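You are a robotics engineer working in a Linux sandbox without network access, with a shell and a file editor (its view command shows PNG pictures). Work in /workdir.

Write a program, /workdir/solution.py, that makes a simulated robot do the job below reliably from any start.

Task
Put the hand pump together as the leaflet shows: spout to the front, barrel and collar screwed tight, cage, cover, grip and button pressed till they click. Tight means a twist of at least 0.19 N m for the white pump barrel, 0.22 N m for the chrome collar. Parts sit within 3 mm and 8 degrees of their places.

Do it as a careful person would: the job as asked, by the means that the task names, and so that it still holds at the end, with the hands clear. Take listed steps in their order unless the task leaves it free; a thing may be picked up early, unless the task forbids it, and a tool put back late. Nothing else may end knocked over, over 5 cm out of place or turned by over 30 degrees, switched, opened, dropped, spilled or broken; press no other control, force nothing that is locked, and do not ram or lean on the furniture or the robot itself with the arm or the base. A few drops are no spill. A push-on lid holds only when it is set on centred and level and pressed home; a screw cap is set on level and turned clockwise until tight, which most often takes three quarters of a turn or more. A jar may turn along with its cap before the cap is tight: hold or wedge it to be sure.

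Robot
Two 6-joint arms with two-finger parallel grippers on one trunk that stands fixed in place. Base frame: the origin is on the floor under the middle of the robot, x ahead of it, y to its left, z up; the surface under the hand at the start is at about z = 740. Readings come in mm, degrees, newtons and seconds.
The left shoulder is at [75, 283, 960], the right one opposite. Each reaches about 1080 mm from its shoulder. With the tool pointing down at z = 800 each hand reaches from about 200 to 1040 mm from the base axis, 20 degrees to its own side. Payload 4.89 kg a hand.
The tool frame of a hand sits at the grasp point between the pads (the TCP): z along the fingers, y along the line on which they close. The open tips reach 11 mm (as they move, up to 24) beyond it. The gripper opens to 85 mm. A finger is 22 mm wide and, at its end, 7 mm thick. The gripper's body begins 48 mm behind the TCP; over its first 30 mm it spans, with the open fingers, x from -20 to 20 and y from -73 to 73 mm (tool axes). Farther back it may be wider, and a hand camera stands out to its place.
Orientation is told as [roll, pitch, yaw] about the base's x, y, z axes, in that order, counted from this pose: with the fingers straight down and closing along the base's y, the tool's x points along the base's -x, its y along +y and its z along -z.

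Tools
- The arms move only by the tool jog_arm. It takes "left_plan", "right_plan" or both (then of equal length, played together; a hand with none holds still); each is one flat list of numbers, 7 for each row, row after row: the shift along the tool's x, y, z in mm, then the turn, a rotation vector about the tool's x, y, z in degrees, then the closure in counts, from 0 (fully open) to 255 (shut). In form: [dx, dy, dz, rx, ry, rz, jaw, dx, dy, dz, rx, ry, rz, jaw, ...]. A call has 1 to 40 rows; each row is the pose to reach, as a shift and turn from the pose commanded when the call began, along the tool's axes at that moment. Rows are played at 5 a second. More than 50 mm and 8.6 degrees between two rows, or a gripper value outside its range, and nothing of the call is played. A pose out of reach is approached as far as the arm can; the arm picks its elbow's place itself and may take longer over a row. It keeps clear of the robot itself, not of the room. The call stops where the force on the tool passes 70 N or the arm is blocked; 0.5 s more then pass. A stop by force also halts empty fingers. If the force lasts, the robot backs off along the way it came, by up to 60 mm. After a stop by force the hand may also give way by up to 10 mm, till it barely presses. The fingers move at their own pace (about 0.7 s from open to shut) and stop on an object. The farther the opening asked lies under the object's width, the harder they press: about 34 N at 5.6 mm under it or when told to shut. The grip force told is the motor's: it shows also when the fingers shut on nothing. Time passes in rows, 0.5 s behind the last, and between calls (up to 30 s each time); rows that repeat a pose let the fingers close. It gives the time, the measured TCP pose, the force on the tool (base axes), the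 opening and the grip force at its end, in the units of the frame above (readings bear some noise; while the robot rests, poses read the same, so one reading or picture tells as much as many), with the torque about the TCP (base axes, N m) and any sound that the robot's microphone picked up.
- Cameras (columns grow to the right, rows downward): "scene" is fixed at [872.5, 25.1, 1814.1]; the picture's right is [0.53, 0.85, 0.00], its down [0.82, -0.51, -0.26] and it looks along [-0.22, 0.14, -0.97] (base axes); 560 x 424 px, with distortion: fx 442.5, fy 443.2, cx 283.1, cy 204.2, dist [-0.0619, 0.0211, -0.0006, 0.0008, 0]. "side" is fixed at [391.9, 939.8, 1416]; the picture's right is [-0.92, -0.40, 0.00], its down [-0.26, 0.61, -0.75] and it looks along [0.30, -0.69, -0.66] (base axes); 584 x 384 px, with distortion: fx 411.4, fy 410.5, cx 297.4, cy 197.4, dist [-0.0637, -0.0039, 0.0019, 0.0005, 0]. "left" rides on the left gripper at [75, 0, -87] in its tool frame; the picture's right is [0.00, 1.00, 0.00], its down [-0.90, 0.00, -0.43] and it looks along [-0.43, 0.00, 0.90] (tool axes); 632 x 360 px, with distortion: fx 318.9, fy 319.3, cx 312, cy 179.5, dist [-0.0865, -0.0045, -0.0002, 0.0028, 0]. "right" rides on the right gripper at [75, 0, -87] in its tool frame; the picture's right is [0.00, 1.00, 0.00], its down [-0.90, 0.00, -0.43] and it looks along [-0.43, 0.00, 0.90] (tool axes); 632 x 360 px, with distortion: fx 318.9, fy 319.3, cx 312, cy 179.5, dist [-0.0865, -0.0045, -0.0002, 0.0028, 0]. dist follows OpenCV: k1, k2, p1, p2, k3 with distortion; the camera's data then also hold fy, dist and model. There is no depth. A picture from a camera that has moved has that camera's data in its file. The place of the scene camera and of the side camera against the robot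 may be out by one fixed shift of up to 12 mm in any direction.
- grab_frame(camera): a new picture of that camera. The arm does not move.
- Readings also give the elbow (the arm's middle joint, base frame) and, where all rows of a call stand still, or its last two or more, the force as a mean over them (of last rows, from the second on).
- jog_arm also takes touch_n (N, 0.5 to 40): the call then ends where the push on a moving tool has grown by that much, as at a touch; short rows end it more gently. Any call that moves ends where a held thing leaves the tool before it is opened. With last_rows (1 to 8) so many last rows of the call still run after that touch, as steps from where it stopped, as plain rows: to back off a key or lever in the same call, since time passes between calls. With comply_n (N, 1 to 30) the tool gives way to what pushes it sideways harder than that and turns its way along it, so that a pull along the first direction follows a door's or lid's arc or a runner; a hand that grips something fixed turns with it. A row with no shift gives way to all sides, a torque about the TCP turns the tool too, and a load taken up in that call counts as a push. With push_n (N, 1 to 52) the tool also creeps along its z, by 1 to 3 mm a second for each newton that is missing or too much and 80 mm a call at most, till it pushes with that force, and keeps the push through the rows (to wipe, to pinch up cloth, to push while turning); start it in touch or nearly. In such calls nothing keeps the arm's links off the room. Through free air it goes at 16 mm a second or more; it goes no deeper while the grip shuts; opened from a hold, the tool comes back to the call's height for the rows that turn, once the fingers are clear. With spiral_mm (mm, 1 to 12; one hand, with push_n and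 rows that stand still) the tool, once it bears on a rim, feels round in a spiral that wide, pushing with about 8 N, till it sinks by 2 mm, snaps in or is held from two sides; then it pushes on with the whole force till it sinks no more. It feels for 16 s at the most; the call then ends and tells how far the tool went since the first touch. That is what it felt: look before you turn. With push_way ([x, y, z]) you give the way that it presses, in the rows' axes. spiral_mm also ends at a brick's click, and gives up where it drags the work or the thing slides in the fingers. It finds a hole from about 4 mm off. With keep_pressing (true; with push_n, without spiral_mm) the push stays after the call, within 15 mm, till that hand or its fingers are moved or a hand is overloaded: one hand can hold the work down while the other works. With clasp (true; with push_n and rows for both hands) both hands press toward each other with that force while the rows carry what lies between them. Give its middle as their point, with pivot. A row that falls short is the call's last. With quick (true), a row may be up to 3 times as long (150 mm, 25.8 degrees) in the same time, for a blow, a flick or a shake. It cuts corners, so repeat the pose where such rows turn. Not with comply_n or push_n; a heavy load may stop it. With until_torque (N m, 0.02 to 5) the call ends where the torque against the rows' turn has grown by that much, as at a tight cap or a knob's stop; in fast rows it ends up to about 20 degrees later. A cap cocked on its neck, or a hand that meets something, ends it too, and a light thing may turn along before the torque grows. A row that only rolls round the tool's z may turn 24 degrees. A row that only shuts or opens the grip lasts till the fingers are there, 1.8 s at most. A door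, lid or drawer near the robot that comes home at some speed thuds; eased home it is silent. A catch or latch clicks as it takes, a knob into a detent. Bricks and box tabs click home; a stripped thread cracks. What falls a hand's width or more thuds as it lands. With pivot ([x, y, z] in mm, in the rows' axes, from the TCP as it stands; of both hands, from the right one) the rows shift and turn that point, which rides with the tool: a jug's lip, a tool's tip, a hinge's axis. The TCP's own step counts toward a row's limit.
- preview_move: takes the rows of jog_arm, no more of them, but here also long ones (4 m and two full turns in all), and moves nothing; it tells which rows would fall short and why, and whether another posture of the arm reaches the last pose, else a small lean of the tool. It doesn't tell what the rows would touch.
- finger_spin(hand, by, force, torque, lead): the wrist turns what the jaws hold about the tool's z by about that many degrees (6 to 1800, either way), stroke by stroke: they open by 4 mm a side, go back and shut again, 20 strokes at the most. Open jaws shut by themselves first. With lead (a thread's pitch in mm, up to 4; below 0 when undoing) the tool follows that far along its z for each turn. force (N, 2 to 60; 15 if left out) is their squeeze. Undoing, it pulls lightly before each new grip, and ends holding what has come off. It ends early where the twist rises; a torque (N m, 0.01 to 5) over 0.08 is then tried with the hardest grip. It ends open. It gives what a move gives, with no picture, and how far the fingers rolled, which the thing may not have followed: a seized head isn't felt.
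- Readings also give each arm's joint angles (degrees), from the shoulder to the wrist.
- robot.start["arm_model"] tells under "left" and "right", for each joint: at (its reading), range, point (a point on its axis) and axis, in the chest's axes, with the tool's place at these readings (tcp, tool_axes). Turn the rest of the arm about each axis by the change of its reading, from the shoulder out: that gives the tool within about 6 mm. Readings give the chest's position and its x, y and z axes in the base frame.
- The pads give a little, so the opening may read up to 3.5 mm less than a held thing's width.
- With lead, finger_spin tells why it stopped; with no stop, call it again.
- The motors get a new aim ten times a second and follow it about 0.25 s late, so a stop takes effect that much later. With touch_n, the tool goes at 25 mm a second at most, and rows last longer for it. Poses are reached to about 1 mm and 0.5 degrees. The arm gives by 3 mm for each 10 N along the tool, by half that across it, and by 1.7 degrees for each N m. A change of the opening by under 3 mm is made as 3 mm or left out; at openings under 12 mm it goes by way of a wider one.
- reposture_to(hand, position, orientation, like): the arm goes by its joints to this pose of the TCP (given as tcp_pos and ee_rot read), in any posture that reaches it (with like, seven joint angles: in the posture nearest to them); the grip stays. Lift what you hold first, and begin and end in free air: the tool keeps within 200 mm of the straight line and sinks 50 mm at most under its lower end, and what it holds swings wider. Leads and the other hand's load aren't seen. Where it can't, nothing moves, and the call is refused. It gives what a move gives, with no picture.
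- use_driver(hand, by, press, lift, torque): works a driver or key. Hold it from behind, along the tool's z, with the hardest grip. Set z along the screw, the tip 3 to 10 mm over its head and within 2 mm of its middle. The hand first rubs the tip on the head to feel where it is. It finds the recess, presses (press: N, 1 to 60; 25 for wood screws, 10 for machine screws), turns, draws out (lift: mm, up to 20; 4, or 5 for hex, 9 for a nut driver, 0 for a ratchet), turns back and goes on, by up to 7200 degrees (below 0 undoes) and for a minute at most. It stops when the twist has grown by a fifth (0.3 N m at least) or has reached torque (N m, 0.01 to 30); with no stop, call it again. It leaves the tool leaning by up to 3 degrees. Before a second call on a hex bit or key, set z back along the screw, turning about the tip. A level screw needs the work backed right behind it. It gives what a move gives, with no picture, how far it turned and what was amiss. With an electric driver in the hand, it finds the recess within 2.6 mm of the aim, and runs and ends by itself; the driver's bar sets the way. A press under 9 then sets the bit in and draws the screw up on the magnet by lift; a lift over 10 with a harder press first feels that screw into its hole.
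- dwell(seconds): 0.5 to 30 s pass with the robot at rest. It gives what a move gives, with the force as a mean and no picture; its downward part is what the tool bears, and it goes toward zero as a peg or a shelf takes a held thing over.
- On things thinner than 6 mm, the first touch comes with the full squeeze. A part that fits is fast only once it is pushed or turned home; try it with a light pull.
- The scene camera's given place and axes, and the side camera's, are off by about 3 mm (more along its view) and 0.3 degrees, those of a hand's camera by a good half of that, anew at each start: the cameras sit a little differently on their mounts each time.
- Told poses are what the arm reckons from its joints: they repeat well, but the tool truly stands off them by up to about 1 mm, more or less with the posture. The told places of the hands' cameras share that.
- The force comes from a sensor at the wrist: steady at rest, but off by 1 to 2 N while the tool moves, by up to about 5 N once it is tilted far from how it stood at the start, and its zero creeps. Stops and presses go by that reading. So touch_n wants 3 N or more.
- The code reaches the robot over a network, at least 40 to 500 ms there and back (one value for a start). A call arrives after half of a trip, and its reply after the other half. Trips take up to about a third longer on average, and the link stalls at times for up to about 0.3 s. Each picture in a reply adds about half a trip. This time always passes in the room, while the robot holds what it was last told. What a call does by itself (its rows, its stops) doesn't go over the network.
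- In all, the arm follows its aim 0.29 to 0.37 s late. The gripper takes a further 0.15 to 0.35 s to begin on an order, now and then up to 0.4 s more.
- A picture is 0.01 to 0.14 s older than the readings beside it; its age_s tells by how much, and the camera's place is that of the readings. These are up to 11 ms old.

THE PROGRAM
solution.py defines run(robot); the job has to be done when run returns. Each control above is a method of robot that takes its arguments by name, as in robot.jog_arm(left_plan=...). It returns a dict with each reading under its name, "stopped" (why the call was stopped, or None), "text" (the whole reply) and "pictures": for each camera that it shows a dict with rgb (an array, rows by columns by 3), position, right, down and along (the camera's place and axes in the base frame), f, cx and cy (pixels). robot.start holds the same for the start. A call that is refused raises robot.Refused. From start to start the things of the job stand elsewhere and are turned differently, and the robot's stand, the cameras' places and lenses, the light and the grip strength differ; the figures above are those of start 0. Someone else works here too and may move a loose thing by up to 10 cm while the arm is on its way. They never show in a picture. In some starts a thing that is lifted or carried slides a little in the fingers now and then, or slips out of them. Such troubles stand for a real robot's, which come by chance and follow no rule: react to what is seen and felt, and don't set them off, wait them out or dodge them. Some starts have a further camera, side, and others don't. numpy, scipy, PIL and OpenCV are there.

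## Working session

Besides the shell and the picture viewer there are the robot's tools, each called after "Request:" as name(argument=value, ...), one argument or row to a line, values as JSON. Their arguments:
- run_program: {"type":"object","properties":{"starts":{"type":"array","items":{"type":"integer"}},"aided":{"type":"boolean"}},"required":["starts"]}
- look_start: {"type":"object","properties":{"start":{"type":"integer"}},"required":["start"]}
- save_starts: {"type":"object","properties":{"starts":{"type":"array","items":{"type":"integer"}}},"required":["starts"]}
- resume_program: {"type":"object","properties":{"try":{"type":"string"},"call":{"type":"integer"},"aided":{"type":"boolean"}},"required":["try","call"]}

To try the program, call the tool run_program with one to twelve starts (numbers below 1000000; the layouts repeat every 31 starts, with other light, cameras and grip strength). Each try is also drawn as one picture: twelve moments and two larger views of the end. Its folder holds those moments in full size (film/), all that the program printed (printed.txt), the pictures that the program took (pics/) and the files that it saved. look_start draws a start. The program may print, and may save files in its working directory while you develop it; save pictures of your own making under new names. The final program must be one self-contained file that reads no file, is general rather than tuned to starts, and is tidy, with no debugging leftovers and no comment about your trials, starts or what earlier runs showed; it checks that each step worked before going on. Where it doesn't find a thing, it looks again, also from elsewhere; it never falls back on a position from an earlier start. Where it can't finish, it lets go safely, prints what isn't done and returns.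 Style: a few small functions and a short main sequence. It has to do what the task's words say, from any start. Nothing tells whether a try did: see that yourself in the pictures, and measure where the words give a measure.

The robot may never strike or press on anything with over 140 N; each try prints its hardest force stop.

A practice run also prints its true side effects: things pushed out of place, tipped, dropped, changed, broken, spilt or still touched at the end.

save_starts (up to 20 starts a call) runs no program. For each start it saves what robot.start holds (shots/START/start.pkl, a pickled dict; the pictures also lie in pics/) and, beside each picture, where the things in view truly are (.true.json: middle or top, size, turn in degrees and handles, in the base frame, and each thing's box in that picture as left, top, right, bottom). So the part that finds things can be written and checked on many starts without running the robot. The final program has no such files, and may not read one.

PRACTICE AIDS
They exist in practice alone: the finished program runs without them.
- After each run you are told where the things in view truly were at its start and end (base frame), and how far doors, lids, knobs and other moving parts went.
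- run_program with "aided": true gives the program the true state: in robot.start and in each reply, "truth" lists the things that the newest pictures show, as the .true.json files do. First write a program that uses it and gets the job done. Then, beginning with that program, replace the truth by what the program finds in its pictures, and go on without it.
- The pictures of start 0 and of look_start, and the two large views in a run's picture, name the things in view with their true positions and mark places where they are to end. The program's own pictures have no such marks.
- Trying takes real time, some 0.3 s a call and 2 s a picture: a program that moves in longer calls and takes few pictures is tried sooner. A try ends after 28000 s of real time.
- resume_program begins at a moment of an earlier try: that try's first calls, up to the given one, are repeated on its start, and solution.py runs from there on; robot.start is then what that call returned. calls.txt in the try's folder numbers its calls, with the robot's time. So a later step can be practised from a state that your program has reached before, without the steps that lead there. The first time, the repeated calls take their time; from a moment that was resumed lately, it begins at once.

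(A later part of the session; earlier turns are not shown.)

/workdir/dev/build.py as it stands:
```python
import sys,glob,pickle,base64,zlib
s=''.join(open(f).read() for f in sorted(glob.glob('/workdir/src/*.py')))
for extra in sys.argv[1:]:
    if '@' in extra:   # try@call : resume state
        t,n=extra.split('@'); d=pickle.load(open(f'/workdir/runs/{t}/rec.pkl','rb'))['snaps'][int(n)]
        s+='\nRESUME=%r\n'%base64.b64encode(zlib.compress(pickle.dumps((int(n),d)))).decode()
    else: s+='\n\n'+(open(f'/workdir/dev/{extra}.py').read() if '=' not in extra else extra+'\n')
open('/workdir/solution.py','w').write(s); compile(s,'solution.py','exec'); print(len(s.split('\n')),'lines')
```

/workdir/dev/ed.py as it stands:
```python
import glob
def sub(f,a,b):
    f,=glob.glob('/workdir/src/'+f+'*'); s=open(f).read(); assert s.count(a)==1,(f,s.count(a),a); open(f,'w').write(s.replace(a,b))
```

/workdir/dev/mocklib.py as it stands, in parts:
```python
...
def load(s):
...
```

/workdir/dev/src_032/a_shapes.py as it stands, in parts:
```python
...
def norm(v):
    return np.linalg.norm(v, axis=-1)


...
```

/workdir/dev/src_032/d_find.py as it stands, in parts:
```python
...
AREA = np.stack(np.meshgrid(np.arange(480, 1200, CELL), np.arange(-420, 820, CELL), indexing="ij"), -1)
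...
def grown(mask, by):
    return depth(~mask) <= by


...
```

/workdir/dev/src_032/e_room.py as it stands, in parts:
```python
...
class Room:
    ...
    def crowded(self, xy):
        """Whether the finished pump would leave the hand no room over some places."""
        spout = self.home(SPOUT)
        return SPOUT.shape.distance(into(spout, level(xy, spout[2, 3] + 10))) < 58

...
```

```bash
cd /workdir; head -70 runs/036_start23/log.txt | cut -c1-220; cat runs/036_start23/printed.txt
```

```text
[147 416s] tighten barrel
[148 418s]      . jog l 5  [745.  279.8 924.5] [-0.3  0.   0.4] F [-0.1  0.8 -0.3] w 56.0 0.0 
[149 421s]      . jog l 9 {'touch_n': 5} [744.8 279.9 874.3] [-0.2 -0.1  0.3] F [-0.1  1.  -0.3] w 56.0 0.0 
[150 434s]      . fin l 0 {'by': 720, 'force': 30, 'torque': 0.45, 'lead': 2} [744.8 279.6 874.8] [-0.4 -0.4 -0.8] F [-0.3  0.5  0.1] w 66.8 0.0 the twist at the wrist rose to the torque asked for fingers rolled: 0.0
[151 435s]      . jog l 3  [744.8 279.7 914.9] [-0.4 -0.4 -0.8] F [-0.1  0.9 -0.7] w 66.8 0.0 
[151 435s] ==== INSTALL gasket last jog_arm
[152 436s]      . jog l 3  [744.3 279.8 910.5] [0.1 0.1 0.3] F [-0.3  0.8 -0.1] w 84.8 0.0 
[153 439s]      . jog l 6 {'touch_n': 5} [744.5 279.9 884.8] [0.1 0.1 0.3] F [ 0.1  0.6 -0.3] w 84.8 0.1 
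[154 440s]      . jog l 1  [744.5 279.9 884.9] [0.1 0.1 0.3] F [-0.1  0.8 -0.2] w 54.9 0.0 
[155 442s]      . jog l 1  [744.5 279.9 884.9] [0.1 0.1 0.3] F [-0.2  0.8 -0.4] w 84.8 0.0 
[156 445s]      . jog l 14  [744.4 280.6 910.4] [ 0.1  0.1 89.8] F [ 0.2  1.1 -0.5] w 84.8 0.0 
[157 448s]      . jog l 6 {'touch_n': 5} [744.2 280.4 885.3] [ 0.1  0.  89.8] F [-0.2  0.6 -0.3] w 84.8 0.0 
[158 449s]      . jog l 1  [744.1 280.4 885.3] [ 0.1  0.1 89.8] F [-0.4  0.7  0. ] w 54.9 0.1 
[159 451s]      . jog l 1  [744.1 280.4 885.4] [ 0.1  0.1 89.8] F [-0.4  0.6 -0.2] w 84.8 0.1 
[160 455s]      . jog l 18  [744.  279.9 920.9] [-0.1 -0.1  0. ] F [-0.4  0.7 -0.5] w 45.6 0.1 
[161 456s]      . jog l 2  [743.9 280.  908.3] [-0.1 -0.1  0. ] F [-0.6  1.1 -0.3] w 45.6 0.0 
[162 458s]      . jog l 17 {'touch_n': 7} [744.1 280.4 905.5] [ 0.  -0.1  0. ] F [-0.6  1.7  0.7] w 46.0 0.8 stopped in row 4 (left hand): the force on the tool changed by as much as was asked; the commanded pose now li
[163 459s]      . jog l 16 {'touch_n': 7} [744.2 280.3 905.3] [ 0.3 -0.2  0. ] F [-0.4  2.4  0.8] w 46.0 0.6 stopped in row 4 (left hand): the force on the tool changed by as much as was asked; the commanded pose now li
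[164 461s]      . jog l 2  [744.  280.2 920.4] [ 0.1 -0.3  0. ] F [-0.4  0.8 -0.3] w 45.6 0.0 
[165 463s]      . jog l 8  [744.  279.9 920.5] [-0.2  0.  45.3] F [-0.4  0.9 -0.1] w 46.0 0.0 
[166 464s]      . jog l 2  [743.5 279.9 908.9] [-0.1  0.  45.3] F [-1.7  1.7  0.7] w 46.0 0.6 
[167 466s]      . jog l 17 {'touch_n': 7} [743.7 281.1 905.9] [ 0.1  0.  45.3] F [-2.7  3.7  0.1] w 46.4 2.4 stopped in row 4 (left hand): the force on the tool changed by as much as was asked; the commanded pose now li
[168 467s]      . jog l 16 {'touch_n': 7} [743.6 281.1 902. ] [ 0.6 -0.1 45.3] F [-2.6  3.   0.6] w 46.0 2.1 stopped in row 5 (left hand): the force on the tool changed by as much as was asked; the commanded pose now li
[169 469s]      . jog l 15 {'touch_n': 7} [743.7 281.4 898.8] [ 0.4 -0.1 45.3] F [-2.6  4.2  0.5] w 46.4 1.8 stopped in row 4 (left hand): the force on the tool changed by as much as was asked; the commanded pose now li
[170 470s]      . jog l 2  [743.7 279.3 920.2] [ 0.2 -0.1 45.3] F [ 0.   0.6 -0.7] w 46.0 0.0 
[171 474s]      . jog l 14  [743.8 279.8 920.5] [  0.2  -0.1 -44.9] F [-0.3  0.7 -0.6] w 46.0 0.1 
[172 475s]      . jog l 2  [743.7 279.9 909. ] [  0.2  -0.1 -44.9] F [-0.7  0.7 -0.4] w 45.6 0.1 
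[173 476s]      . jog l 17 {'touch_n': 7} [743.3 279.5 904.3] [ -0.2  -0.1 -44.9] F [-2.8 -0.2  1.1] w 46.0 1.7 stopped in row 5 (left hand): the force on the tool changed by as much as was asked; the commanded pose now 
[174 478s]      . jog l 16 {'touch_n': 7} [743.4 279.1 903.1] [ -0.2  -0.2 -44.9] F [-2.  -2.   0.8] w 46.4 1.9 stopped in row 4 (left hand): the force on the tool changed by as much as was asked; the commanded pose now 
[175 479s]      . jog l 2  [744.1 279.7 920.4] [  0.   -0.2 -44.9] F [-0.2  1.  -0.9] w 45.6 0.0 
[176 484s]      . jog l 20  [744.2 279.5 920.6] [ 0.2  0.2 89.9] F [-0.5  1.1 -0.6] w 46.0 0.1 
[177 485s]      . jog l 2  [744.3 279.6 909. ] [ 0.2  0.2 89.9] F [-0.1  0.8 -0.1] w 45.6 0.1 
[178 487s]      . jog l 17 {'touch_n': 7} [743.8 280.7 906.4] [ 0.2  0.2 89.9] F [-0.8  0.7 -0.3] w 46.0 0.6 stopped in row 4 (left hand): the force on the tool changed by as much as was asked; the commanded pose now li
[179 488s]      . jog l 16 {'touch_n': 7} [744.4 280.7 904.5] [ 0.2  0.2 89.9] F [-0.3  1.2 -0.1] w 46.0 0.1 stopped in row 4 (left hand): the force on the tool changed by as much as was asked; the commanded pose now li
[180 490s]      . jog l 16 {'touch_n': 7} [744.5 280.5 902.3] [ 0.2  0.2 89.9] F [-0.8  0.9  0.5] w 46.0 0.4 stopped in row 5 (left hand): the force on the tool changed by as much as was asked; the commanded pose now li
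[181 491s]      . jog l 2  [744.4 280.4 919.9] [ 0.1  0.2 89.9] F [ 0.2  1.1 -0.3] w 46.0 0.0 
[181 491s] PUSHED gasket 41.7 clicked False
[181 491s] !! TROUBLE there is no way to take the gasket ['move']
[181 491s] recover left
[181 491s] recover right
[181 491s] ==== INSTALL gasket last jog_arm
[182 498s]      . jog l 14  [744.6 280.5 910.1] [0.1 0.2 0. ] F [-0.1  0.6 -0.2] w 84.8 0.1 
[183 500s]      . jog l 6 {'touch_n': 5} [744.7 280.2 885. ] [0.1 0.2 0. ] F [-0.5  1.3 -0.1] w 84.8 0.0 
[184 501s]      . jog l 1  [744.7 280.2 885.1] [0.1 0.2 0. ] F [-0.3  0.9 -0.3] w 54.9 0.0 
[185 503s]      . jog l 1  [744.7 280.2 885.1] [0.1 0.2 0. ] F [-0.4  0.9 -0.2] w 84.8 0.2 
[186 507s]      . jog l 14  [744.2 280.3 910.4] [ 0.  -0.2 90.1] F [-0.4  1.4 -0.5] w 84.8 0.1 
[187 509s]      . jog l 6 {'touch_n': 5} [744.3 280.2 884.1] [ 0.  -0.2 90.1] F [-0.5  1.3 -0.4] w 84.8 0.1 
[188 510s]      . jog l 1  [744.3 280.2 884.1] [ 0.  -0.2 90.1] F [ 0.2  1.3 -0.3] w 54.9 0.0 
[189 512s]      . jog l 1  [744.3 280.1 884.1] [ 0.  -0.2 90.1] F [-0.3  1.   0.1] w 84.8 0.0 
[190 517s]      . jog l 18  [744.4 279.9 921.1] [-0.1 -0.1 -0.2] F [-0.8  1.2 -0.3] w 46.0 0.0 
[191 518s]      . jog l 2  [743.4 279.8 908.5] [-0.1 -0.1 -0.2] F [-1.   0.6 -0.3] w 46.0 0.0 
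[192 522s]      . jog l 17 {'touch_n': 7} [743.8 279.6 860.7] [-0.1 -0.1 -0.2] F [-1.2  0.2  0.7] w 46.0 0.1 stopped in row 17 (left hand): the force on the tool changed by as much as was asked; the commanded pose now l
[193 524s]      . jog l 3  [743.4 279.5 920.6] [-0.1 -0.2 -0.2] F [-0.4  1.2 -0.3] w 46.0 0.1 
[193 524s] PUSHED gasket 0.1 clicked False
[193 524s] ==== INSTALL spout last jog_arm
[194 527s]      . jog l 13  [687.8 607.3 826.9] [-0.3  0.  30. ] F [-0.4  1.3 -0.2] w 84.8 0.0 
[196 532s]      . jog l 18  [688.  607.2 827. ] [  0.   0. -90.] F [-0.2  0.4 -0.4] w 84.8 0.2 
[198 538s]      . jog l 21  [688.  606.9 827.2] [ 0.1  0.  72.6] F [-0.2  0.9 -0.4] w 84.8 0.1 
[199 541s]      . jog l 12  [688.1 607.5 827.2] [  0.2   0.  150.2] F [-0.1  1.  -0.2] w 84.8 0.0 
[200 541s]   examine 0.58 spout at [688.6 607.6 758. ] tilt 0.0 err [-0.4  0.6  0. ] true tilt 0
[200 541s]   examine 0.58 spout at [688.7 607.6 758. ] tilt 0.0 err [-0.3  0.6 -0. ] true tilt 0
[200 541s] located spout at [688.6 607.6 758. ] tilt 0.0 err [-0.4  0.6  0. ] true tilt 0
[200 541s] pick left spout lean 0 tool tilt 0 [ 0.   0.  29.7]
[201 547s]      . jog l 20  [723.  604.9 819.9] [-0.2  0.  11.3] F [-0.4  1.1 -0.2] w 66.8 0.1 
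[203 549s]      . jog l 2  [723.2 605.7 794.6] [-0.2  0.  11.3] F [-0.6  1.  -0.3] w 66.8 0.0 
[204 551s]      . jog l 6 {'touch_n': 4} [723.5 605.7 769.8] [ 0.3 -0.1 10.8] F [-0.4  0.9  0.3] w 66.8 0.1 
[205 553s]      . jog l 1  [723.4 605.7 769.7] [ 0.3 -0.1 10.8] F [-0.8  0.8  0.8] w 54.0 25.9 
[206 555s]      . jog l 4  [723.2 605.6 804.8] [ 0.3 -0.1 10.8] F [-0.6  0.9 -1.4] w 54.0 26.0 
[206 555s] seat spout
[207 561s]      . jog l 27  [744.7 280.  932.2] [-0.2  0.  16. ] F [-0.1  1.  -1.1] w 54.0 26.1 
there is no way to take the gasket
```

```bash
cd /workdir; python3 - <<'E'
import sys; sys.path.insert(0,'dev')
from ed import sub
sub('e_','''        worth -= 1e3 * grown(self.crowded(AREA), 10) + norm(AREA - self.parts[part][:2, 3]) / 20
''','''        across = (AREA[..., 1] > self.base[1, 3]) != (self.parts[part][1, 3] > self.base[1, 3])
        worth -= 1e3 * grown(self.crowded(AREA), 10) + norm(AREA - self.parts[part][:2, 3]) / 20 + 2 * len(self.fitted) * across
''')
E
cat dev/brief.sh; python3 dev/build.py debug; cp -r src dev/src_037
```

```text
#!/bin/sh
# brief.sh RUNPREFIX : key lines
for d in runs/$1*; do echo "== $d"; grep -E 'TROUBLE|REVIEW|REFUSED|Traceback|Error|survey found|spout yaw|END' $d/log.txt | cut -c1-170; echo "   pushed:" $(grep PUSHED $d/log.txt | awk '{printf "%s:%s%s ", $4,$5,($7=="True"?"c":"")}'); done
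1769 lines
```

Request:
run_program(
  starts=[120,121,122,123,103,107,112,24],
  aided=true,
)

```text
start 120: the program ran to its end; ended at 1368 s after 526 calls; force stops 0; side effects: none; picture: runs/037_start120/film.png
truly, at the start (base frame, mm): blue valve ball middle [878.0, 111.0, 748.0], turned -2.0 degrees; black gasket middle [687.0, -191.0, 750.0], turned 80.0 degrees; chrome spout middle [718.0, 485.0, 758.0], turned 44.0 degrees; green outlet valve middle [716.0, 123.0, 749.0], turned -57.0 degrees; orange plunger middle [713.0, 207.0, 789.0], turned 85.0 degrees; grey guide bush middle [726.0, -245.0, 753.0], turned -22.0 degrees; red rod seal middle [641.0, 177.0, 742.0], turned -93.0 degrees; yellow ball cage middle [730.0, -110.0, 759.0], turned -91.0 degrees; white pump barrel middle [767.0, 331.0, 767.0], turned 112.0 degrees; chrome valve cover middle [799.0, -191.0, 759.0], turned -91.0 degrees; chrome collar middle [866.0, -37.0, 765.0], turned -91.0 degrees; black ribbed grip middle [652.0, 316.0, 750.0], turned -150.0 degrees; grey grip button middle [870.0, -117.0, 763.0], turned -91.0 degrees; hand pump leaflet middle [938.0, 370.0, 873.0], turned -90.0 degrees; small draining board middle [835.0, -112.0, 750.0], turned -91.0 degrees
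truly, at the end (base frame, mm): blue valve ball middle [794.0, 130.0, 809.0], turned -23.0 degrees; black gasket middle [795.0, 130.0, 837.0], turned 108.0 degrees; chrome spout middle [760.0, 129.0, 857.0], turned -89.0 degrees; green outlet valve middle [739.0, 128.0, 876.0], turned -51.0 degrees; orange plunger middle [794.0, 130.0, 871.0], turned 91.0 degrees; grey guide bush middle [794.0, 130.0, 881.0], turned 27.0 degrees; red rod seal middle [794.0, 130.0, 892.0], turned -87.0 degrees; yellow ball cage middle [794.0, 130.0, 811.0], turned -67.0 degrees; white pump barrel middle [794.0, 130.0, 835.0], turned 165.0 degrees; chrome valve cover middle [738.0, 129.0, 879.0], turned -79.0 degrees; chrome collar middle [794.0, 130.0, 884.0], turned -107.0 degrees; black ribbed grip middle [794.0, 130.0, 918.0], turned -147.0 degrees; grey grip button middle [794.0, 130.0, 929.0], turned -100.0 degrees; red outlet valve middle [679.0, 695.0, 758.0], turned -90.0 degrees; white hose elbow middle [739.0, 650.0, 769.0], turned -90.0 degrees; blue inlet valve middle [679.0, 750.0, 758.0], turned -90.0 degrees
The pump is put together.

start 121: the program ran to its end; ended at 1300 s after 493 calls; force stops 0; side effects: none; picture: runs/037_start121/film.png
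truly, at the start (base frame, mm): blue valve ball middle [609.0, 4.0, 748.0], turned 84.0 degrees; black gasket middle [713.0, 324.0, 742.0], turned -108.0 degrees; chrome spout middle [718.0, 599.0, 758.0], turned -106.0 degrees; green outlet valve middle [816.0, -27.0, 757.0], turned -141.0 degrees; orange plunger middle [982.0, 57.0, 789.0], turned 24.0 degrees; grey guide bush middle [734.0, -89.0, 753.0], turned -66.0 degrees; red rod seal middle [892.0, 242.0, 742.0], turned -158.0 degrees; yellow ball cage middle [689.0, 45.0, 759.0], turned -90.0 degrees; white pump barrel middle [746.0, 426.0, 785.0], turned -99.0 degrees; chrome valve cover middle [768.0, -15.0, 759.0], turned 95.0 degrees; chrome collar middle [824.0, 120.0, 765.0], turned -90.0 degrees; black ribbed grip middle [654.0, 499.0, 750.0], turned 129.0 degrees; grey grip button middle [829.0, 40.0, 763.0], turned -90.0 degrees; small draining board middle [794.0, 45.0, 750.0], turned -90.0 degrees; hand pump leaflet middle [938.0, 523.0, 873.0], turned -87.0 degrees
truly, at the end (base frame, mm): blue valve ball middle [794.0, 280.0, 809.0], turned 115.0 degrees; black gasket middle [794.0, 281.0, 837.0], turned -76.0 degrees; chrome spout middle [760.0, 279.0, 857.0], turned -88.0 degrees; orange plunger middle [794.0, 280.0, 871.0], turned 33.0 degrees; grey guide bush middle [794.0, 280.0, 881.0], turned -19.0 degrees; red rod seal middle [794.0, 280.0, 892.0], turned -162.0 degrees; yellow ball cage middle [794.0, 280.0, 811.0], turned -26.0 degrees; white pump barrel middle [794.0, 280.0, 835.0], turned -116.0 degrees; chrome valve cover middle [738.0, 278.0, 879.0], turned 119.0 degrees; chrome collar middle [794.0, 280.0, 884.0], turned -85.0 degrees; black ribbed grip middle [794.0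, 280.0, 918.0], turned 114.0 degrees; grey grip button middle [794.0, 280.0, 929.0], turned -65.0 degrees; white hose elbow middle [739.0, 799.0, 769.0], turned -90.0 degrees
the fingers did not get the cage
The pump is put together.

start 122: the program ran to its end; ended at 1422 s after 558 calls; force stops 0; side effects: none; picture: runs/037_start122/film.png
truly, at the start (base frame, mm): blue valve ball middle [673.0, 143.0, 748.0], turned -21.0 degrees; black gasket middle [973.0, -175.0, 747.0], turned 102.0 degrees; chrome spout middle [760.0, 413.0, 758.0], turned -95.0 degrees; green outlet valve middle [964.0, 19.0, 757.0], turned -122.0 degrees; orange plunger middle [940.0, -70.0, 797.0], turned -72.0 degrees; grey guide bush middle [909.0, 109.0, 748.0], turned -159.0 degrees; red rod seal middle [733.0, -217.0, 747.0], turned 71.0 degrees; yellow ball cage middle [706.0, -81.0, 759.0], turned -93.0 degrees; white pump barrel middle [780.0, 249.0, 767.0], turned 140.0 degrees; chrome valve cover middle [780.0, -141.0, 759.0], turned -156.0 degrees; chrome collar middle [862.0, -31.0, 765.0], turned -108.0 degrees; black ribbed grip middle [654.0, 311.0, 750.0], turned 109.0 degrees; grey grip button middle [867.0, -97.0, 761.0], turned -151.0 degrees; small draining board middle [810.0, -87.0, 750.0], turned -93.0 degrees
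truly, at the end (base frame, mm): blue valve ball middle [794.0, 130.0, 809.0], turned -6.0 degrees; black gasket middle [794.0, 129.0, 837.0], turned 144.0 degrees; chrome spout middle [759.0, 129.0, 857.0], turned -90.0 degrees; green outlet valve middle [738.0, 129.0, 876.0], turned -105.0 degrees; orange plunger middle [795.0, 130.0, 871.0], turned -64.0 degrees; grey guide bush middle [794.0, 130.0, 881.0], turned -106.0 degrees; red rod seal middle [794.0, 130.0, 892.0], turned 148.0 degrees; yellow ball cage middle [795.0, 130.0, 811.0], turned -61.0 degrees; white pump barrel middle [794.0, 130.0, 835.0], turned 174.0 degrees; chrome valve cover middle [738.0, 129.0, 879.0], turned -120.0 degrees; chrome collar middle [794.0, 130.0, 884.0], turned -121.0 degrees; black ribbed grip middle [795.0, 130.0, 918.0], turned 112.0 degrees; grey grip button middle [795.0, 130.0, 929.0], turned -157.0 degrees; red outlet valve middle [679.0, 695.0, 758.0], turned -90.0 degrees; white hose elbow middle [739.0, 649.0, 769.0], turned -90.0 degrees; blue inlet valve middle [679.0, 750.0, 758.0], turned -90.0 degrees
The pump is put together.

start 123: the program ran to its end; ended at 1461 s after 499 calls; force stops 0; side effects: none; picture: runs/037_start123/film.png
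truly, at the start (base frame, mm): blue valve ball middle [894.0, -40.0, 756.0], turned 59.0 degrees; black gasket middle [890.0, 128.0, 742.0], turned 27.0 degrees; chrome spout middle [741.0, 536.0, 758.0], turned 144.0 degrees; green outlet valve middle [855.0, -118.0, 757.0], turned 69.0 degrees; orange plunger middle [1002.0, -86.0, 789.0], turned -104.0 degrees; grey guide bush middle [907.0, -102.0, 756.0], turned 139.0 degrees; red rod seal middle [783.0, 104.0, 742.0], turned 51.0 degrees; yellow ball cage middle [689.0, -55.0, 759.0], turned -90.0 degrees; white pump barrel middle [672.0, 229.0, 785.0], turned -103.0 degrees; chrome valve cover middle [750.0, -170.0, 759.0], turned -103.0 degrees; chrome collar middle [824.0, 20.0, 765.0], turned -90.0 degrees; black ribbed grip middle [741.0, 364.0, 750.0], turned 141.0 degrees; grey grip button middle [829.0, -60.0, 763.0], turned -90.0 degrees; small draining board middle [794.0, -55.0, 750.0], turned -90.0 degrees; hand pump leaflet middle [938.0, 420.0, 873.0], turned -90.0 degrees
truly, at the end (base frame, mm): black gasket middle [795.0, 180.0, 837.0], turned -51.0 degrees; chrome spout middle [760.0, 179.0, 857.0], turned -89.0 degrees; orange plunger middle [795.0, 180.0, 871.0], turned -68.0 degrees; grey guide bush middle [794.0, 180.0, 881.0], turned 163.0 degrees; yellow ball cage middle [794.0, 180.0, 811.0], turned -63.0 degrees; white pump barrel middle [794.0, 180.0, 835.0], turned -103.0 degrees; chrome valve cover middle [738.0, 179.0, 879.0], turned -73.0 degrees; chrome collar middle [794.0, 180.0, 884.0], turned -86.0 degrees; black ribbed grip middle [795.0, 180.0, 918.0], turned 132.0 degrees; grey grip button middle [795.0, 180.0, 929.0], turned -72.0 degrees; red outlet valve middle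 [679.0, 745.0, 758.0], turned -90.0 degrees; white hose elbow middle [739.0, 699.0, 769.0], turned -90.0 degrees; blue inlet valve middle [679.0, 800.0, 758.0], turned -90.0 degrees; brass thumb nut middle [739.0, 775.0, 755.0], turned -90.0 degrees; green pressure sensor middle [804.0, 710.0, 762.0], turned -90.0 degrees
The pump is put together.

start 103: the program ran to its end; ended at 1646 s after 539 calls; force stops 0; side effects: none; picture: runs/037_start103/film.png
truly, at the start (base frame, mm): blue valve ball middle [568.0, -115.0, 748.0], turned 170.0 degrees; black gasket middle [922.0, 22.0, 742.0], turned -88.0 degrees; chrome spout middle [642.0, 398.0, 758.0], turned -159.0 degrees; green outlet valve middle [609.0, 40.0, 749.0], turned 24.0 degrees; orange plunger middle [806.0, -193.0, 797.0], turned 36.0 degrees; grey guide bush middle [651.0, -300.0, 748.0], turned -152.0 degrees; red rod seal middle [689.0, 55.0, 742.0], turned -65.0 degrees; yellow ball cage middle [649.0, -138.0, 759.0], turned -89.0 degrees; white pump barrel middle [712.0, 263.0, 767.0], turned 125.0 degrees; chrome valve cover middle [725.0, -161.0, 759.0], turned 128.0 degrees; chrome collar middle [791.0, -42.0, 765.0], turned 172.0 degrees; black ribbed grip middle [618.0, 276.0, 750.0], turned -89.0 degrees; grey grip button middle [790.0, -141.0, 763.0], turned -89.0 degrees; small draining board middle [754.0, -136.0, 750.0], turned -89.0 degrees
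truly, at the end (base frame, mm): blue valve ball middle [744.0, 80.0, 809.0], turned -157.0 degrees; black gasket middle [745.0, 80.0, 837.0], turned -138.0 degrees; chrome spout middle [710.0, 79.0, 857.0], turned -89.0 degrees; green outlet valve middle [689.0, 78.0, 876.0], turned 49.0 degrees; orange plunger middle [745.0, 80.0, 871.0], turned 66.0 degrees; grey guide bush middle [744.0, 80.0, 881.0], turned -124.0 degrees; red rod seal middle [744.0, 80.0, 892.0], turned -73.0 degrees; yellow ball cage middle [744.0, 80.0, 811.0], turned -53.0 degrees; white pump barrel middle [744.0, 80.0, 835.0], turned -173.0 degrees; chrome valve cover middle [689.0, 78.0, 879.0], turned 172.0 degrees; chrome collar middle [744.0, 80.0, 884.0], turned 177.0 degrees; black ribbed grip middle [745.0, 80.0, 918.0], turned -89.0 degrees; grey grip button middle [745.0, 80.0, 929.0], turned -59.0 degrees; red outlet valve middle [629.0, 645.0, 758.0], turned -90.0 degrees; white hose elbow middle [689.0, 599.0, 769.0], turned -90.0 degrees; blue inlet valve middle [629.0, 700.0, 758.0], turned -90.0 degrees
the barrel slipped out of the fingers
The pump is put together.

start 107: the program ran to its end; ended at 1438 s after 505 calls; force stops 0; side effects: none; picture: runs/037_start107/film.png
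truly, at the start (base frame, mm): blue valve ball middle [713.0, 216.0, 748.0], turned 96.0 degrees; black gasket middle [868.0, -74.0, 750.0], turned 15.0 degrees; chrome spout middle [790.0, 589.0, 758.0], turned 85.0 degrees; green outlet valve middle [673.0, 131.0, 749.0], turned 54.0 degrees; orange plunger middle [1046.0, 129.0, 789.0], turned -133.0 degrees; grey guide bush middle [934.0, 20.0, 756.0], turned 16.0 degrees; red rod seal middle [1007.0, 262.0, 742.0], turned -40.0 degrees; yellow ball cage middle [739.0, 45.0, 759.0], turned -90.0 degrees; white pump barrel middle [813.0, 481.0, 767.0], turned -146.0 degrees; chrome valve cover middle [801.0, -93.0, 755.0], turned 94.0 degrees; chrome collar middle [874.0, 120.0, 765.0], turned -90.0 degrees; black ribbed grip middle [713.0, 450.0, 750.0], turned -105.0 degrees; grey grip button middle [879.0, 40.0, 763.0], turned -90.0 degrees; small draining board middle [844.0, 45.0, 750.0], turned -90.0 degrees
truly, at the end (base frame, mm): blue valve ball middle [844.0, 280.0, 809.0], turned 95.0 degrees; black gasket middle [845.0, 281.0, 837.0], turned 24.0 degrees; chrome spout middle [810.0, 279.0, 857.0], turned -87.0 degrees; green outlet valve middle [789.0, 277.0, 876.0], turned 47.0 degrees; orange plunger middle [844.0, 280.0, 871.0], turned -127.0 degrees; grey guide bush middle [844.0, 280.0, 881.0], turned 18.0 degrees; yellow ball cage middle [844.0, 280.0, 811.0], turned -75.0 degrees; white pump barrel middle [844.0, 280.0, 835.0], turned 85.0 degrees; chrome valve cover middle [788.0, 277.0, 879.0], turned 126.0 degrees; chrome collar middle [844.0, 280.0, 884.0], turned -97.0 degrees; black ribbed grip middle [844.0, 280.0, 918.0], turned -114.0 degrees; grey grip button middle [844.0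, 280.0, 929.0], turned -69.0 degrees
The pump is put together.

start 112: the program ran to its end; ended at 1320 s after 504 calls; force stops 0; side effects: none; picture: runs/037_start112/film.png
truly, at the start (base frame, mm): blue valve ball middle [832.0, 150.0, 748.0], turned -52.0 degrees; black gasket middle [705.0, 174.0, 742.0], turned -14.0 degrees; chrome spout middle [687.0, 540.0, 758.0], turned 106.0 degrees; green outlet valve middle [994.0, -121.0, 749.0], turned -113.0 degrees; orange plunger middle [812.0, -155.0, 789.0], turned 156.0 degrees; grey guide bush middle [814.0, -83.0, 756.0], turned 27.0 degrees; red rod seal middle [891.0, -137.0, 748.0], turned 121.0 degrees; yellow ball cage middle [689.0, -5.0, 759.0], turned -90.0 degrees; white pump barrel middle [776.0, 382.0, 785.0], turned -60.0 degrees; chrome valve cover middle [742.0, -66.0, 759.0], turned -99.0 degrees; chrome collar middle [813.0, 82.0, 765.0], turned -67.0 degrees; black ribbed grip middle [670.0, 399.0, 750.0], turned -53.0 degrees; grey grip button middle [829.0, -10.0, 763.0], turned -90.0 degrees; small draining board middle [794.0, -5.0, 750.0], turned -90.0 degrees
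truly, at the end (base frame, mm): blue valve ball middle [794.0, 230.0, 809.0], turned 11.0 degrees; black gasket middle [795.0, 231.0, 837.0], turned -5.0 degrees; chrome spout middle [759.0, 229.0, 857.0], turned -89.0 degrees; green outlet valve middle [738.0, 229.0, 876.0], turned -62.0 degrees; orange plunger middle [794.0, 230.0, 871.0], turned 165.0 degrees; grey guide bush middle [795.0, 230.0, 881.0], turned 44.0 degrees; red rod seal middle [794.0, 230.0, 892.0], turned 73.0 degrees; yellow ball cage middle [794.0, 230.0, 811.0], turned -60.0 degrees; white pump barrel middle [794.0, 230.0, 835.0], turned -65.0 degrees; chrome valve cover middle [738.0, 229.0, 879.0], turned -75.0 degrees; chrome collar middle [794.0, 230.0, 884.0], turned -76.0 degrees; black ribbed grip middle [795.0, 230.0, 918.0], turned -63.0 degrees; grey grip button middle [795.0, 230.0, 929.0], turned -75.0 degrees; white hose elbow middle [739.0, 749.0, 769.0], turned -90.0 degrees; red outlet valve middle [679.0, 795.0, 758.0], turned -90.0 degrees
The pump is put together.

start 24: the program ran to its end; ended at 1411 s after 516 calls; force stops 0; side effects: none; picture: runs/037_start24/film.png
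truly, at the start (base frame, mm): blue valve ball middle [910.0, -158.0, 756.0], turned -153.0 degrees; black gasket middle [886.0, 124.0, 742.0], turned -103.0 degrees; chrome spout middle [700.0, 573.0, 758.0], turned 25.0 degrees; green outlet valve middle [975.0, -14.0, 749.0], turned 80.0 degrees; orange plunger middle [999.0, -163.0, 789.0], turned 64.0 degrees; grey guide bush middle [700.0, 112.0, 748.0], turned -175.0 degrees; red rod seal middle [777.0, 256.0, 742.0], turned -75.0 degrees; yellow ball cage middle [661.0, -61.0, 759.0], turned -92.0 degrees; white pump barrel middle [686.0, 224.0, 785.0], turned -121.0 degrees; chrome valve cover middle [728.0, -121.0, 759.0], turned -30.0 degrees; chrome collar middle [799.0, 9.0, 765.0], turned -92.0 degrees; black ribbed grip middle [718.0, 452.0, 750.0], turned -122.0 degrees; grey grip button middle [788.0, -87.0, 761.0], turned 92.0 degrees; hand pump leaflet middle [938.0, 428.0, 873.0], turned -87.0 degrees; small draining board middle [766.0, -65.0, 750.0], turned -92.0 degrees
truly, at the end (base frame, mm): black gasket middle [794.0, 181.0, 837.0], turned -171.0 degrees; chrome spout middle [760.0, 180.0, 857.0], turned -92.0 degrees; orange plunger middle [795.0, 180.0, 871.0], turned 108.0 degrees; grey guide bush middle [795.0, 180.0, 881.0], turned -171.0 degrees; red rod seal middle [795.0, 180.0, 892.0], turned 9.0 degrees; yellow ball cage middle [794.0, 180.0, 811.0], turned -63.0 degrees; white pump barrel middle [794.0, 180.0, 835.0], turned -115.0 degrees; chrome valve cover middle [738.0, 181.0, 879.0], turned 2.0 degrees; chrome collar middle [794.0, 180.0, 884.0], turned -90.0 degrees; black ribbed grip middle [795.0, 180.0, 918.0], turned -131.0 degrees; grey grip button middle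 [795.0, 180.0, 929.0], turned 178.0 degrees; red outlet valve middle [679.0, 745.0, 758.0], turned -90.0 degrees; white hose elbow middle [739.0, 699.0, 769.0], turned -90.0 degrees; blue inlet valve middle [679.0, 800.0, 758.0], turned -90.0 degrees; brass thumb nut middle [739.0, 775.0, 755.0], turned -90.0 degrees; green pressure sensor middle [804.0, 710.0, 762.0], turned -90.0 degrees
The pump is put together.
```

```bash
cd /workdir; sh dev/brief.sh 037; sh dev/brief.sh 03[23] | grep -E "==|spout yaw"
```

```text
== runs/037_start103
[22 39s] survey found 13
[167 459s] !! TROUBLE the barrel slipped out of the fingers ['pick', 'slide', 'play']
[391 1229s] spout yaw -2.5 seat [689.   80.5 838.8] -91.0
[403 1260s] spout yaw -0.6 seat [689.3  78.7 838.8] -89.0
[414 1320s] spout yaw -0.8 seat [689.4  78.6 839.1] -89.0
[539 1646s] END cpu 126
   pushed: ball:0.2 cage:0.5c barrel:0.8 gasket:0.4 spout:0.3 plunger:0.1 bush:0.1 seal:0.1 collar:1.0 valve:-0.0 cover:-0.1c grip:0.2c button:-0.0c
== runs/037_start107
[22 34s] survey found 13
[355 1058s] spout yaw -2.9 seat [788.8 280.5 839.1] -91.0
[368 1092s] spout yaw 0.0 seat [788.8 278.7 838.8] -88.0
[378 1135s] spout yaw 1.6 seat [788.8 277.6 839.4] -87.0
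[505 1438s] END cpu 111
   pushed: ball:0.2 cage:-0.2c barrel:0.6 gasket:0.3 spout:0.3 plunger:0.1 bush:0.2 seal:0.0 collar:0.7 valve:-0.1 cover:0.1c grip:0.1c button:0.1c
== runs/037_start112
[22 31s] survey found 13
[353 964s] spout yaw -2.9 seat [738.9 230.4 838.8] -91.0
[366 996s] spout yaw -0.4 seat [738.7 228.3 838.9] -89.0
[377 1039s] spout yaw -1.1 seat [738.5 228.6 839.3] -89.0
[504 1320s] END cpu 108
   pushed: ball:-0.2 cage:-0.1c barrel:0.6 gasket:0.2 spout:-0.1 plunger:-0.3 bush:-0.2 seal:-0.1 collar:0.4 valve:-0.1 cover:-0.1c grip:-0.1c button:-0.5c
== runs/037_start120
[22 30s] survey found 13
[371 1016s] spout yaw -0.9 seat [739.2 129.3 838.5] -89.0
[382 1061s] spout yaw -0.6 seat [739.2 128.8 839. ] -89.0
[526 1368s] END cpu 124
   pushed: ball:-0.2 cage:0.1c barrel:0.5 gasket:-0.1 spout:-0.3 plunger:-0.3 bush:-0.3 seal:-0.1 collar:0.5 valve:-0.4 cover:-0.0c grip:-0.1c button:-0.4c
== runs/037_start121
[22 31s] survey found 13
[103 245s] !! TROUBLE the fingers did not get the cage ['pick']
[365 994s] spout yaw -2.7 seat [738.9 280.5 839. ] -91.0
[378 1028s] spout yaw -0.3 seat [738.6 278.8 838.9] -88.0
[388 1069s] spout yaw 0.7 seat [738.5 278.1 839.1] -88.0
[493 1300s] END cpu 101
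   pushed: ball:0.1 cage:0.2c barrel:0.7 gasket:0.0 spout:0.0 plunger:-0.0 bush:0.1 seal:0.2 collar:0.7 valve:-0.4 cover:-0.3c grip:0.1c button:0.1c
== runs/037_start122
[22 29s] survey found 13
[388 1034s] spout yaw -2.4 seat [738.9 130.1 838.9] -91.0
[400 1060s] spout yaw -0.7 seat [738.3 128.6 838.7] -89.0
[411 1103s] spout yaw -1.3 seat [738.3 129.1 839.1] -90.0
[558 1422s] END cpu 131
   pushed: ball:-0.1 cage:-0.1c barrel:0.4 gasket:-0.3 spout:-0.1 plunger:-0.2 bush:-0.2 seal:-0.1 collar:0.4 valve:-0.4 cover:-0.4c grip:-0.5c button:-0.2c
== runs/037_start123
[22 36s] survey found 13
[363 1103s] spout yaw -1.0 seat [738.7 178.9 838.7] -90.0
[374 1150s] spout yaw -1.2 seat [738.9 178.6 839.1] -89.0
[499 1460s] END cpu 110
   pushed: ball:-0.4 cage:0.1c barrel:0.4 gasket:-0.3 spout:-0.2 plunger:-0.4 bush:-0.0 seal:-0.1 collar:0.5 valve:-0.4 cover:-0.4c grip:-0.1c button:-0.1c
== runs/037_start24
[22 33s] survey found 13
[361 1024s] spout yaw -1.1 seat [739.2 178.7 838.7] -90.0
[372 1070s] spout yaw -3.4 seat [739.2 180.8 838.9] -92.0
[516 1411s] END cpu 109
   pushed: ball:0.1 cage:0.3c barrel:0.9 gasket:0.2 spout:0.0 plunger:0.1 bush:0.1 seal:-0.1 collar:0.6 valve:-0.1 cover:0.1c grip:0.1c button:-0.0c
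== runs/032_start11
[403 1110s] spout yaw -4.5 seat [739.1 131.8 839. ] -93.0
[416 1141s] spout yaw 0.4 seat [738.9 129.  838.7] -88.0
[427 1186s] spout yaw -0.8 seat [738.9 130.2 838.9] -89.0
== runs/032_start15
[362 964s] spout yaw -0.7 seat [739.2 128.3 838.8] -89.0
[373 1008s] spout yaw -0.9 seat [739.4 128.  839. ] -90.0
== runs/032_start16
[340 997s] spout yaw -0.9 seat [739.3 127.8 838.7] -90.0
[351 1042s] spout yaw -4.2 seat [739.5 130.5 838.9] -92.0
== runs/032_start4
[355 950s] spout yaw -1.8 seat [739.2 229.4 839.1] -90.0
[368 982s] spout yaw 0.1 seat [738.9 228.2 839.1] -88.0
[379 1027s] spout yaw 0.1 seat [738.7 228.2 838.9] -89.0
== runs/032_start5
[338 954s] spout yaw -2.1 seat [689.2 230.3 839. ] -90.0
[350 981s] spout yaw -0.3 seat [688.9 228.1 838.9] -89.0
[361 1024s] spout yaw -0.6 seat [689.  228.2 839.2] -89.0
== runs/032_start6
[415 1125s] spout yaw -1.9 seat [789.3 180.4 838.8] -90.0
[427 1151s] spout yaw -1.1 seat [788.9 179.1 838.7] -89.0
[438 1195s] spout yaw -1.4 seat [788.9 179.3 839.2] -90.0
== runs/033_start18
[358 1011s] spout yaw -2.1 seat [739.1  80.3 839.1] -90.0
[370 1037s] spout yaw -0.9 seat [738.9  78.8 838.7] -89.0
[381 1080s] spout yaw -0.8 seat [739.   78.8 838.9] -89.0
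== runs/033_start20
[346 924s] spout yaw -4.2 seat [688.6 282.3 838.9] -93.0
[359 955s] spout yaw -0.2 seat [688.2 280.1 838.7] -88.0
[370 999s] spout yaw -0.0 seat [688.2 280.1 838.8] -89.0
== runs/033_start21
[334 872s] spout yaw -2.5 seat [689.2 230.  838.9] -91.0
[347 902s] spout yaw -0.5 seat [688.7 227.9 839. ] -89.0
[358 946s] spout yaw -0.8 seat [688.9 228.1 839.2] -89.0
== runs/033_start22
[399 1048s] spout yaw -1.0 seat [738.7  78.9 838.8] -89.0
[410 1091s] spout yaw -0.9 seat [738.8  78.5 838.9] -90.0
== runs/033_start23
== runs/033_start24
[396 1124s] spout yaw -2.6 seat [739.2 180.4 838.8] -91.0
[408 1151s] spout yaw -0.6 seat [739.7 178.6 838.8] -89.0
[419 1197s] spout yaw -3.1 seat [739.3 180.8 839.1] -91.0
== runs/033_start25
[411 1080s] spout yaw -2.9 seat [688.9  80.4 838.6] -91.0
[423 1105s] spout yaw -0.5 seat [689.   79.2 838.6] -89.0
[434 1147s] spout yaw -0.6 seat [688.9  79.2 838.6] -89.0
== runs/033_start26
[335 982s] spout yaw -1.8 seat [739.2 279.6 839.2] -90.0
[348 1016s] spout yaw 0.5 seat [738.8 278.  839.1] -88.0
[359 1063s] spout yaw 0.3 seat [739.  278.2 839.2] -88.0
```

```bash
cd /workdir; for r in 037_start24 032_start16 033_start24 037_start107 037_start121 037_start120 037_start112; do echo == $r; grep " fin " runs/$r/log.txt | cut -c1-260; done; python3 - <<'E'
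import pickle,glob
for r in sorted(glob.glob('/workdir/runs/03[237]_*')):
    d=pickle.load(open(r+'/rec.pkl','rb'))
    seq=[]
    for v in d['views']:
        t=v['truth']
        if v['by']=='look_at' and 'barrel' in t and 'collar' in t and abs(t['collar']['centre'][2]-884)<2.5:
            x=(t['barrel']['yaw'],t['collar']['yaw'],t['spout']['yaw'])
            if not seq or seq[-1]!=x: seq.append(x)
    print(r[-12:],seq)
E
```

```text
== 037_start24
[178 490s]      . fin l 0 {'by': 980, 'force': 30, 'torque': 0.45, 'lead': 2} [793.8 180.6 875.5] [  0.9  -0.1 -79.5] F [-0.9  0.1  0.7] w 59.8 0.0  fingers rolled: 980.0
[186 532s]      . fin l 0 {'by': 720, 'force': 30, 'torque': 0.45, 'lead': 2} [794.1 180.  874.2] [  -0.1    0.1 -106.5] F [-1.  -0.4  0.9] w 57.7 0.0 the twist at the wrist rose to the torque asked for fingers rolled: 83.0
[349 995s]      . fin l 0 {'by': 980, 'force': 30, 'torque': 0.45, 'lead': 2} [794.3 179.6 904.3] [  0.4  -0.8 -80. ] F [-0.6  0.4  0.6] w 69.6 0.0  fingers rolled: 980.0
[364 1053s]      . fin l 0 {'by': 720, 'force': 30, 'torque': 0.45, 'lead': 2} [794.1 179.6 902.2] [ -0.1  -0.1 -73.9] F [-0.1 -0.5  0.6] w 70.7 0.1 the twist at the wrist rose to the torque asked for fingers rolled: 113.0
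== 032_start16
[157 449s]      . fin l 0 {'by': 980, 'force': 30, 'torque': 0.45, 'lead': 2} [794.2 129.4 876.2] [  0.3   0.  -79.6] F [0.2 0.3 0.4] w 57.6 0.0  fingers rolled: 980.0
[165 492s]      . fin l 0 {'by': 720, 'force': 30, 'torque': 0.45, 'lead': 2} [794.5 128.9 874.4] [   0.     0.  -117.9] F [0.  0.2 0.2] w 58.8 0.1 the twist at the wrist rose to the torque asked for fingers rolled: 81.0
[328 966s]      . fin l 0 {'by': 980, 'force': 30, 'torque': 0.45, 'lead': 2} [793.8 129.2 904.7] [  0.9  -0.7 -79.6] F [1.  0.4 0.8] w 70.8 0.0  fingers rolled: 980.0
[343 1025s]      . fin l 0 {'by': 720, 'force': 30, 'torque': 0.45, 'lead': 2} [794.1 129.2 902.3] [  0.   -0.2 -71.9] F [0.3 0.  1.1] w 70.4 0.0 the twist at the wrist rose to the torque asked for fingers rolled: 106.0
== 033_start24
[200 550s]      . fin l 0 {'by': 980, 'force': 30, 'torque': 0.45, 'lead': 2} [794.  179.9 877. ] [  0.7  -0.7 -80.3] F [-0.2 -0.1  0.8] w 59.8 0.1  fingers rolled: 980.0
[208 592s]      . fin l 0 {'by': 720, 'force': 30, 'torque': 0.45, 'lead': 2} [794.2 179.6 874.3] [   0.     0.2 -105.2] F [ 0.2 -0.1  0.1] w 57.7 0.1 the twist at the wrist rose to the torque asked for fingers rolled: 83.0
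[384 1093s]      . fin l 0 {'by': 980, 'force': 30, 'torque': 0.45, 'lead': 2} [793.9 180.1 904.8] [  0.3  -0.5 -79.6] F [ 0.  -0.1  0.4] w 69.6 0.0  fingers rolled: 980.0
[411 1179s]      . fin l 0 {'by': 720, 'force': 30, 'torque': 0.45, 'lead': 2} [794.2 179.8 901.6] [  0.   -0.1 -73.2] F [ 0.2 -0.6 -0.1] w 70.7 0.1 the twist at the wrist rose to the torque asked for fingers rolled: 113.0
== 037_start107
[137 413s]      . fin l 0 {'by': 980, 'force': 30, 'torque': 0.45, 'lead': 2} [844.1 279.9 876.7] [  0.1   0.5 -79.9] F [0.4 0.2 0. ] w 58.3 0.0  fingers rolled: 980.0
[145 449s]      . fin l 0 {'by': 720, 'force': 30, 'torque': 0.45, 'lead': 2} [844.2 280.  874.2] [  0.1   0.  -65.2] F [0.5 0.3 0.3] w 58.9 0.0 the twist at the wrist rose to the torque asked for fingers rolled: 100.0
[343 1026s]      . fin l 0 {'by': 980, 'force': 30, 'torque': 0.45, 'lead': 2} [844.  280.6 905. ] [ -0.2  -0.7 -79.3] F [ 0.3  0.  -0.3] w 70.0 0.1  fingers rolled: 980.0
[371 1121s]      . fin l 0 {'by': 720, 'force': 30, 'torque': 0.45, 'lead': 2} [843.8 280.3 901.7] [  0.    0.  -65.8] F [ 0.4 -0.3  0.1] w 69.7 0.0 the twist at the wrist rose to the torque asked for fingers rolled: 105.0
== 037_start121
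[165 447s]      . fin l 0 {'by': 980, 'force': 30, 'torque': 0.45, 'lead': 2} [793.8 280.1 876. ] [  0.3  -0.4 -80.2] F [0.4 0.  0. ] w 58.8 0.1  fingers rolled: 980.0
[173 481s]      . fin l 0 {'by': 720, 'force': 30, 'torque': 0.45, 'lead': 2} [794.2 279.7 874.3] [  0.    0.2 -51.9] F [0.7 0.1 0.2] w 57.6 0.1 the twist at the wrist rose to the torque asked for fingers rolled: 101.0
[353 966s]      . fin l 0 {'by': 980, 'force': 30, 'torque': 0.45, 'lead': 2} [794.1 280.4 905.5] [  0.1  -0.6 -79.9] F [ 0.3 -0.5 -0.3] w 69.6 0.2  fingers rolled: 980.0
[381 1057s]      . fin l 0 {'by': 720, 'force': 30, 'torque': 0.45, 'lead': 2} [794.  280.4 902.1] [  0.    0.1 -69.4] F [ 0.4 -0.1 -0.3] w 70.3 0.0 the twist at the wrist rose to the torque asked for fingers rolled: 115.0
== 037_start120
[171 462s]      . fin l 0 {'by': 980, 'force': 30, 'torque': 0.45, 'lead': 2} [793.9 129.7 875.1] [  0.7   0.3 -79.5] F [-0.1 -0.6  0.4] w 58.0 0.0  fingers rolled: 980.0
[179 496s]      . fin l 0 {'by': 720, 'force': 30, 'torque': 0.45, 'lead': 2} [794.1 130.3 873.8] [  0.   -0.1 -59.7] F [0.4 0.  0.8] w 58.8 0.0 the twist at the wrist rose to the torque asked for fingers rolled: 108.0
[359 986s]      . fin l 0 {'by': 980, 'force': 30, 'torque': 0.45, 'lead': 2} [794.  130.  904.4] [  0.5   0.  -79.9] F [0.7 0.  0.4] w 70.7 0.1  fingers rolled: 980.0
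[374 1045s]      . fin l 0 {'by': 720, 'force': 30, 'torque': 0.45, 'lead': 2} [794. 130. 902.] [ -0.1   0.1 -73.6] F [0.8 0.2 1.2] w 68.9 0.0 the twist at the wrist rose to the torque asked for fingers rolled: 109.0
== 037_start112
[149 403s]      . fin l 0 {'by': 980, 'force': 30, 'torque': 0.45, 'lead': 2} [793.7 230.2 877.5] [  0.6  -0.3 -80.2] F [ 0.9 -0.8  0.7] w 58.8 0.0  fingers rolled: 980.0
[157 436s]      . fin l 0 {'by': 720, 'force': 30, 'torque': 0.45, 'lead': 2} [794.2 229.5 874.2] [ -0.1   0.1 -70.5] F [-0.1 -0.9 -0.1] w 59.6 0.2 the twist at the wrist rose to the torque asked for fingers rolled: 115.0
[341 936s]      . fin l 0 {'by': 980, 'force': 30, 'torque': 0.45, 'lead': 2} [793.9 230.1 904.2] [  0.2  -0.9 -80. ] F [ 0.5 -0.6  0.7] w 70.8 0.1  fingers rolled: 980.0
[369 1023s]      . fin l 0 {'by': 720, 'force': 30, 'torque': 0.45, 'lead': 2} [793.9 230.3 901.8] [  0.    0.2 -61.8] F [ 0.2 -0.5  0.9] w 68.8 0.1 the twist at the wrist rose to the torque asked for fingers rolled: 115.0
/032_start11 [(-3.0, 25.0, -93.0), (-3.0, 25.0, -88.0), (-4.0, -87.0, -89.0)]
/032_start15 [(-47.0, -93.0, -89.0), (-48.0, 151.0, -90.0), (-48.0, 151.0, -89.0), (-48.0, 151.0, -90.0)]
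/032_start16 [(48.0, 37.0, -90.0), (45.0, -86.0, -92.0)]
s/032_start4 [(168.0, 26.0, -90.0), (168.0, 26.0, -88.0), (168.0, -94.0, -89.0), (168.0, -93.0, -89.0)]
s/032_start5 [(162.0, 60.0, -90.0), (162.0, 60.0, -89.0), (162.0, -55.0, -89.0)]
s/032_start6 [(45.0, 25.0, -90.0), (45.0, 25.0, -89.0), (45.0, -92.0, -90.0)]
/033_start18 [(-74.0, 45.0, -90.0), (-74.0, 45.0, -89.0), (-75.0, -75.0, -89.0)]
/033_start20 [(-92.0, 23.0, -93.0), (-92.0, 23.0, -88.0), (-93.0, -101.0, -89.0)]
/033_start21 [(46.0, -95.0, -91.0), (46.0, -95.0, -89.0), (46.0, 148.0, -89.0)]
/033_start22 [(-113.0, 40.0, -89.0), (-113.0, -90.0, -90.0)]
/033_start23 []
/033_start24 [(-113.0, 26.0, -91.0), (-113.0, 26.0, -89.0), (-115.0, -88.0, -91.0)]
/033_start25 [(123.0, 32.0, -91.0), (123.0, 32.0, -89.0), (123.0, -88.0, -89.0), (123.0, -87.0, -89.0)]
/033_start26 [(43.0, 17.0, -90.0), (43.0, 17.0, -88.0), (43.0, -102.0, -88.0)]
037_start103 [(-173.0, 25.0, -91.0), (-173.0, 25.0, -89.0), (-173.0, 177.0, -89.0)]
037_start107 [(84.0, 20.0, -91.0), (84.0, 20.0, -88.0), (85.0, -97.0, -87.0)]
037_start112 [(-64.0, 46.0, -91.0), (-64.0, 46.0, -89.0), (-65.0, -76.0, -89.0)]
037_start120 [(165.0, 15.0, -89.0), (165.0, -107.0, -89.0)]
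037_start121 [(-116.0, 26.0, -91.0), (-116.0, 26.0, -88.0), (-116.0, -85.0, -88.0)]
037_start122 [(175.0, 6.0, -91.0), (175.0, 6.0, -89.0), (174.0, -121.0, -90.0)]
037_start123 [(-103.0, 26.0, -90.0), (-103.0, -86.0, -89.0)]
/037_start24 [(-113.0, 25.0, -90.0), (-115.0, -90.0, -92.0)]
```

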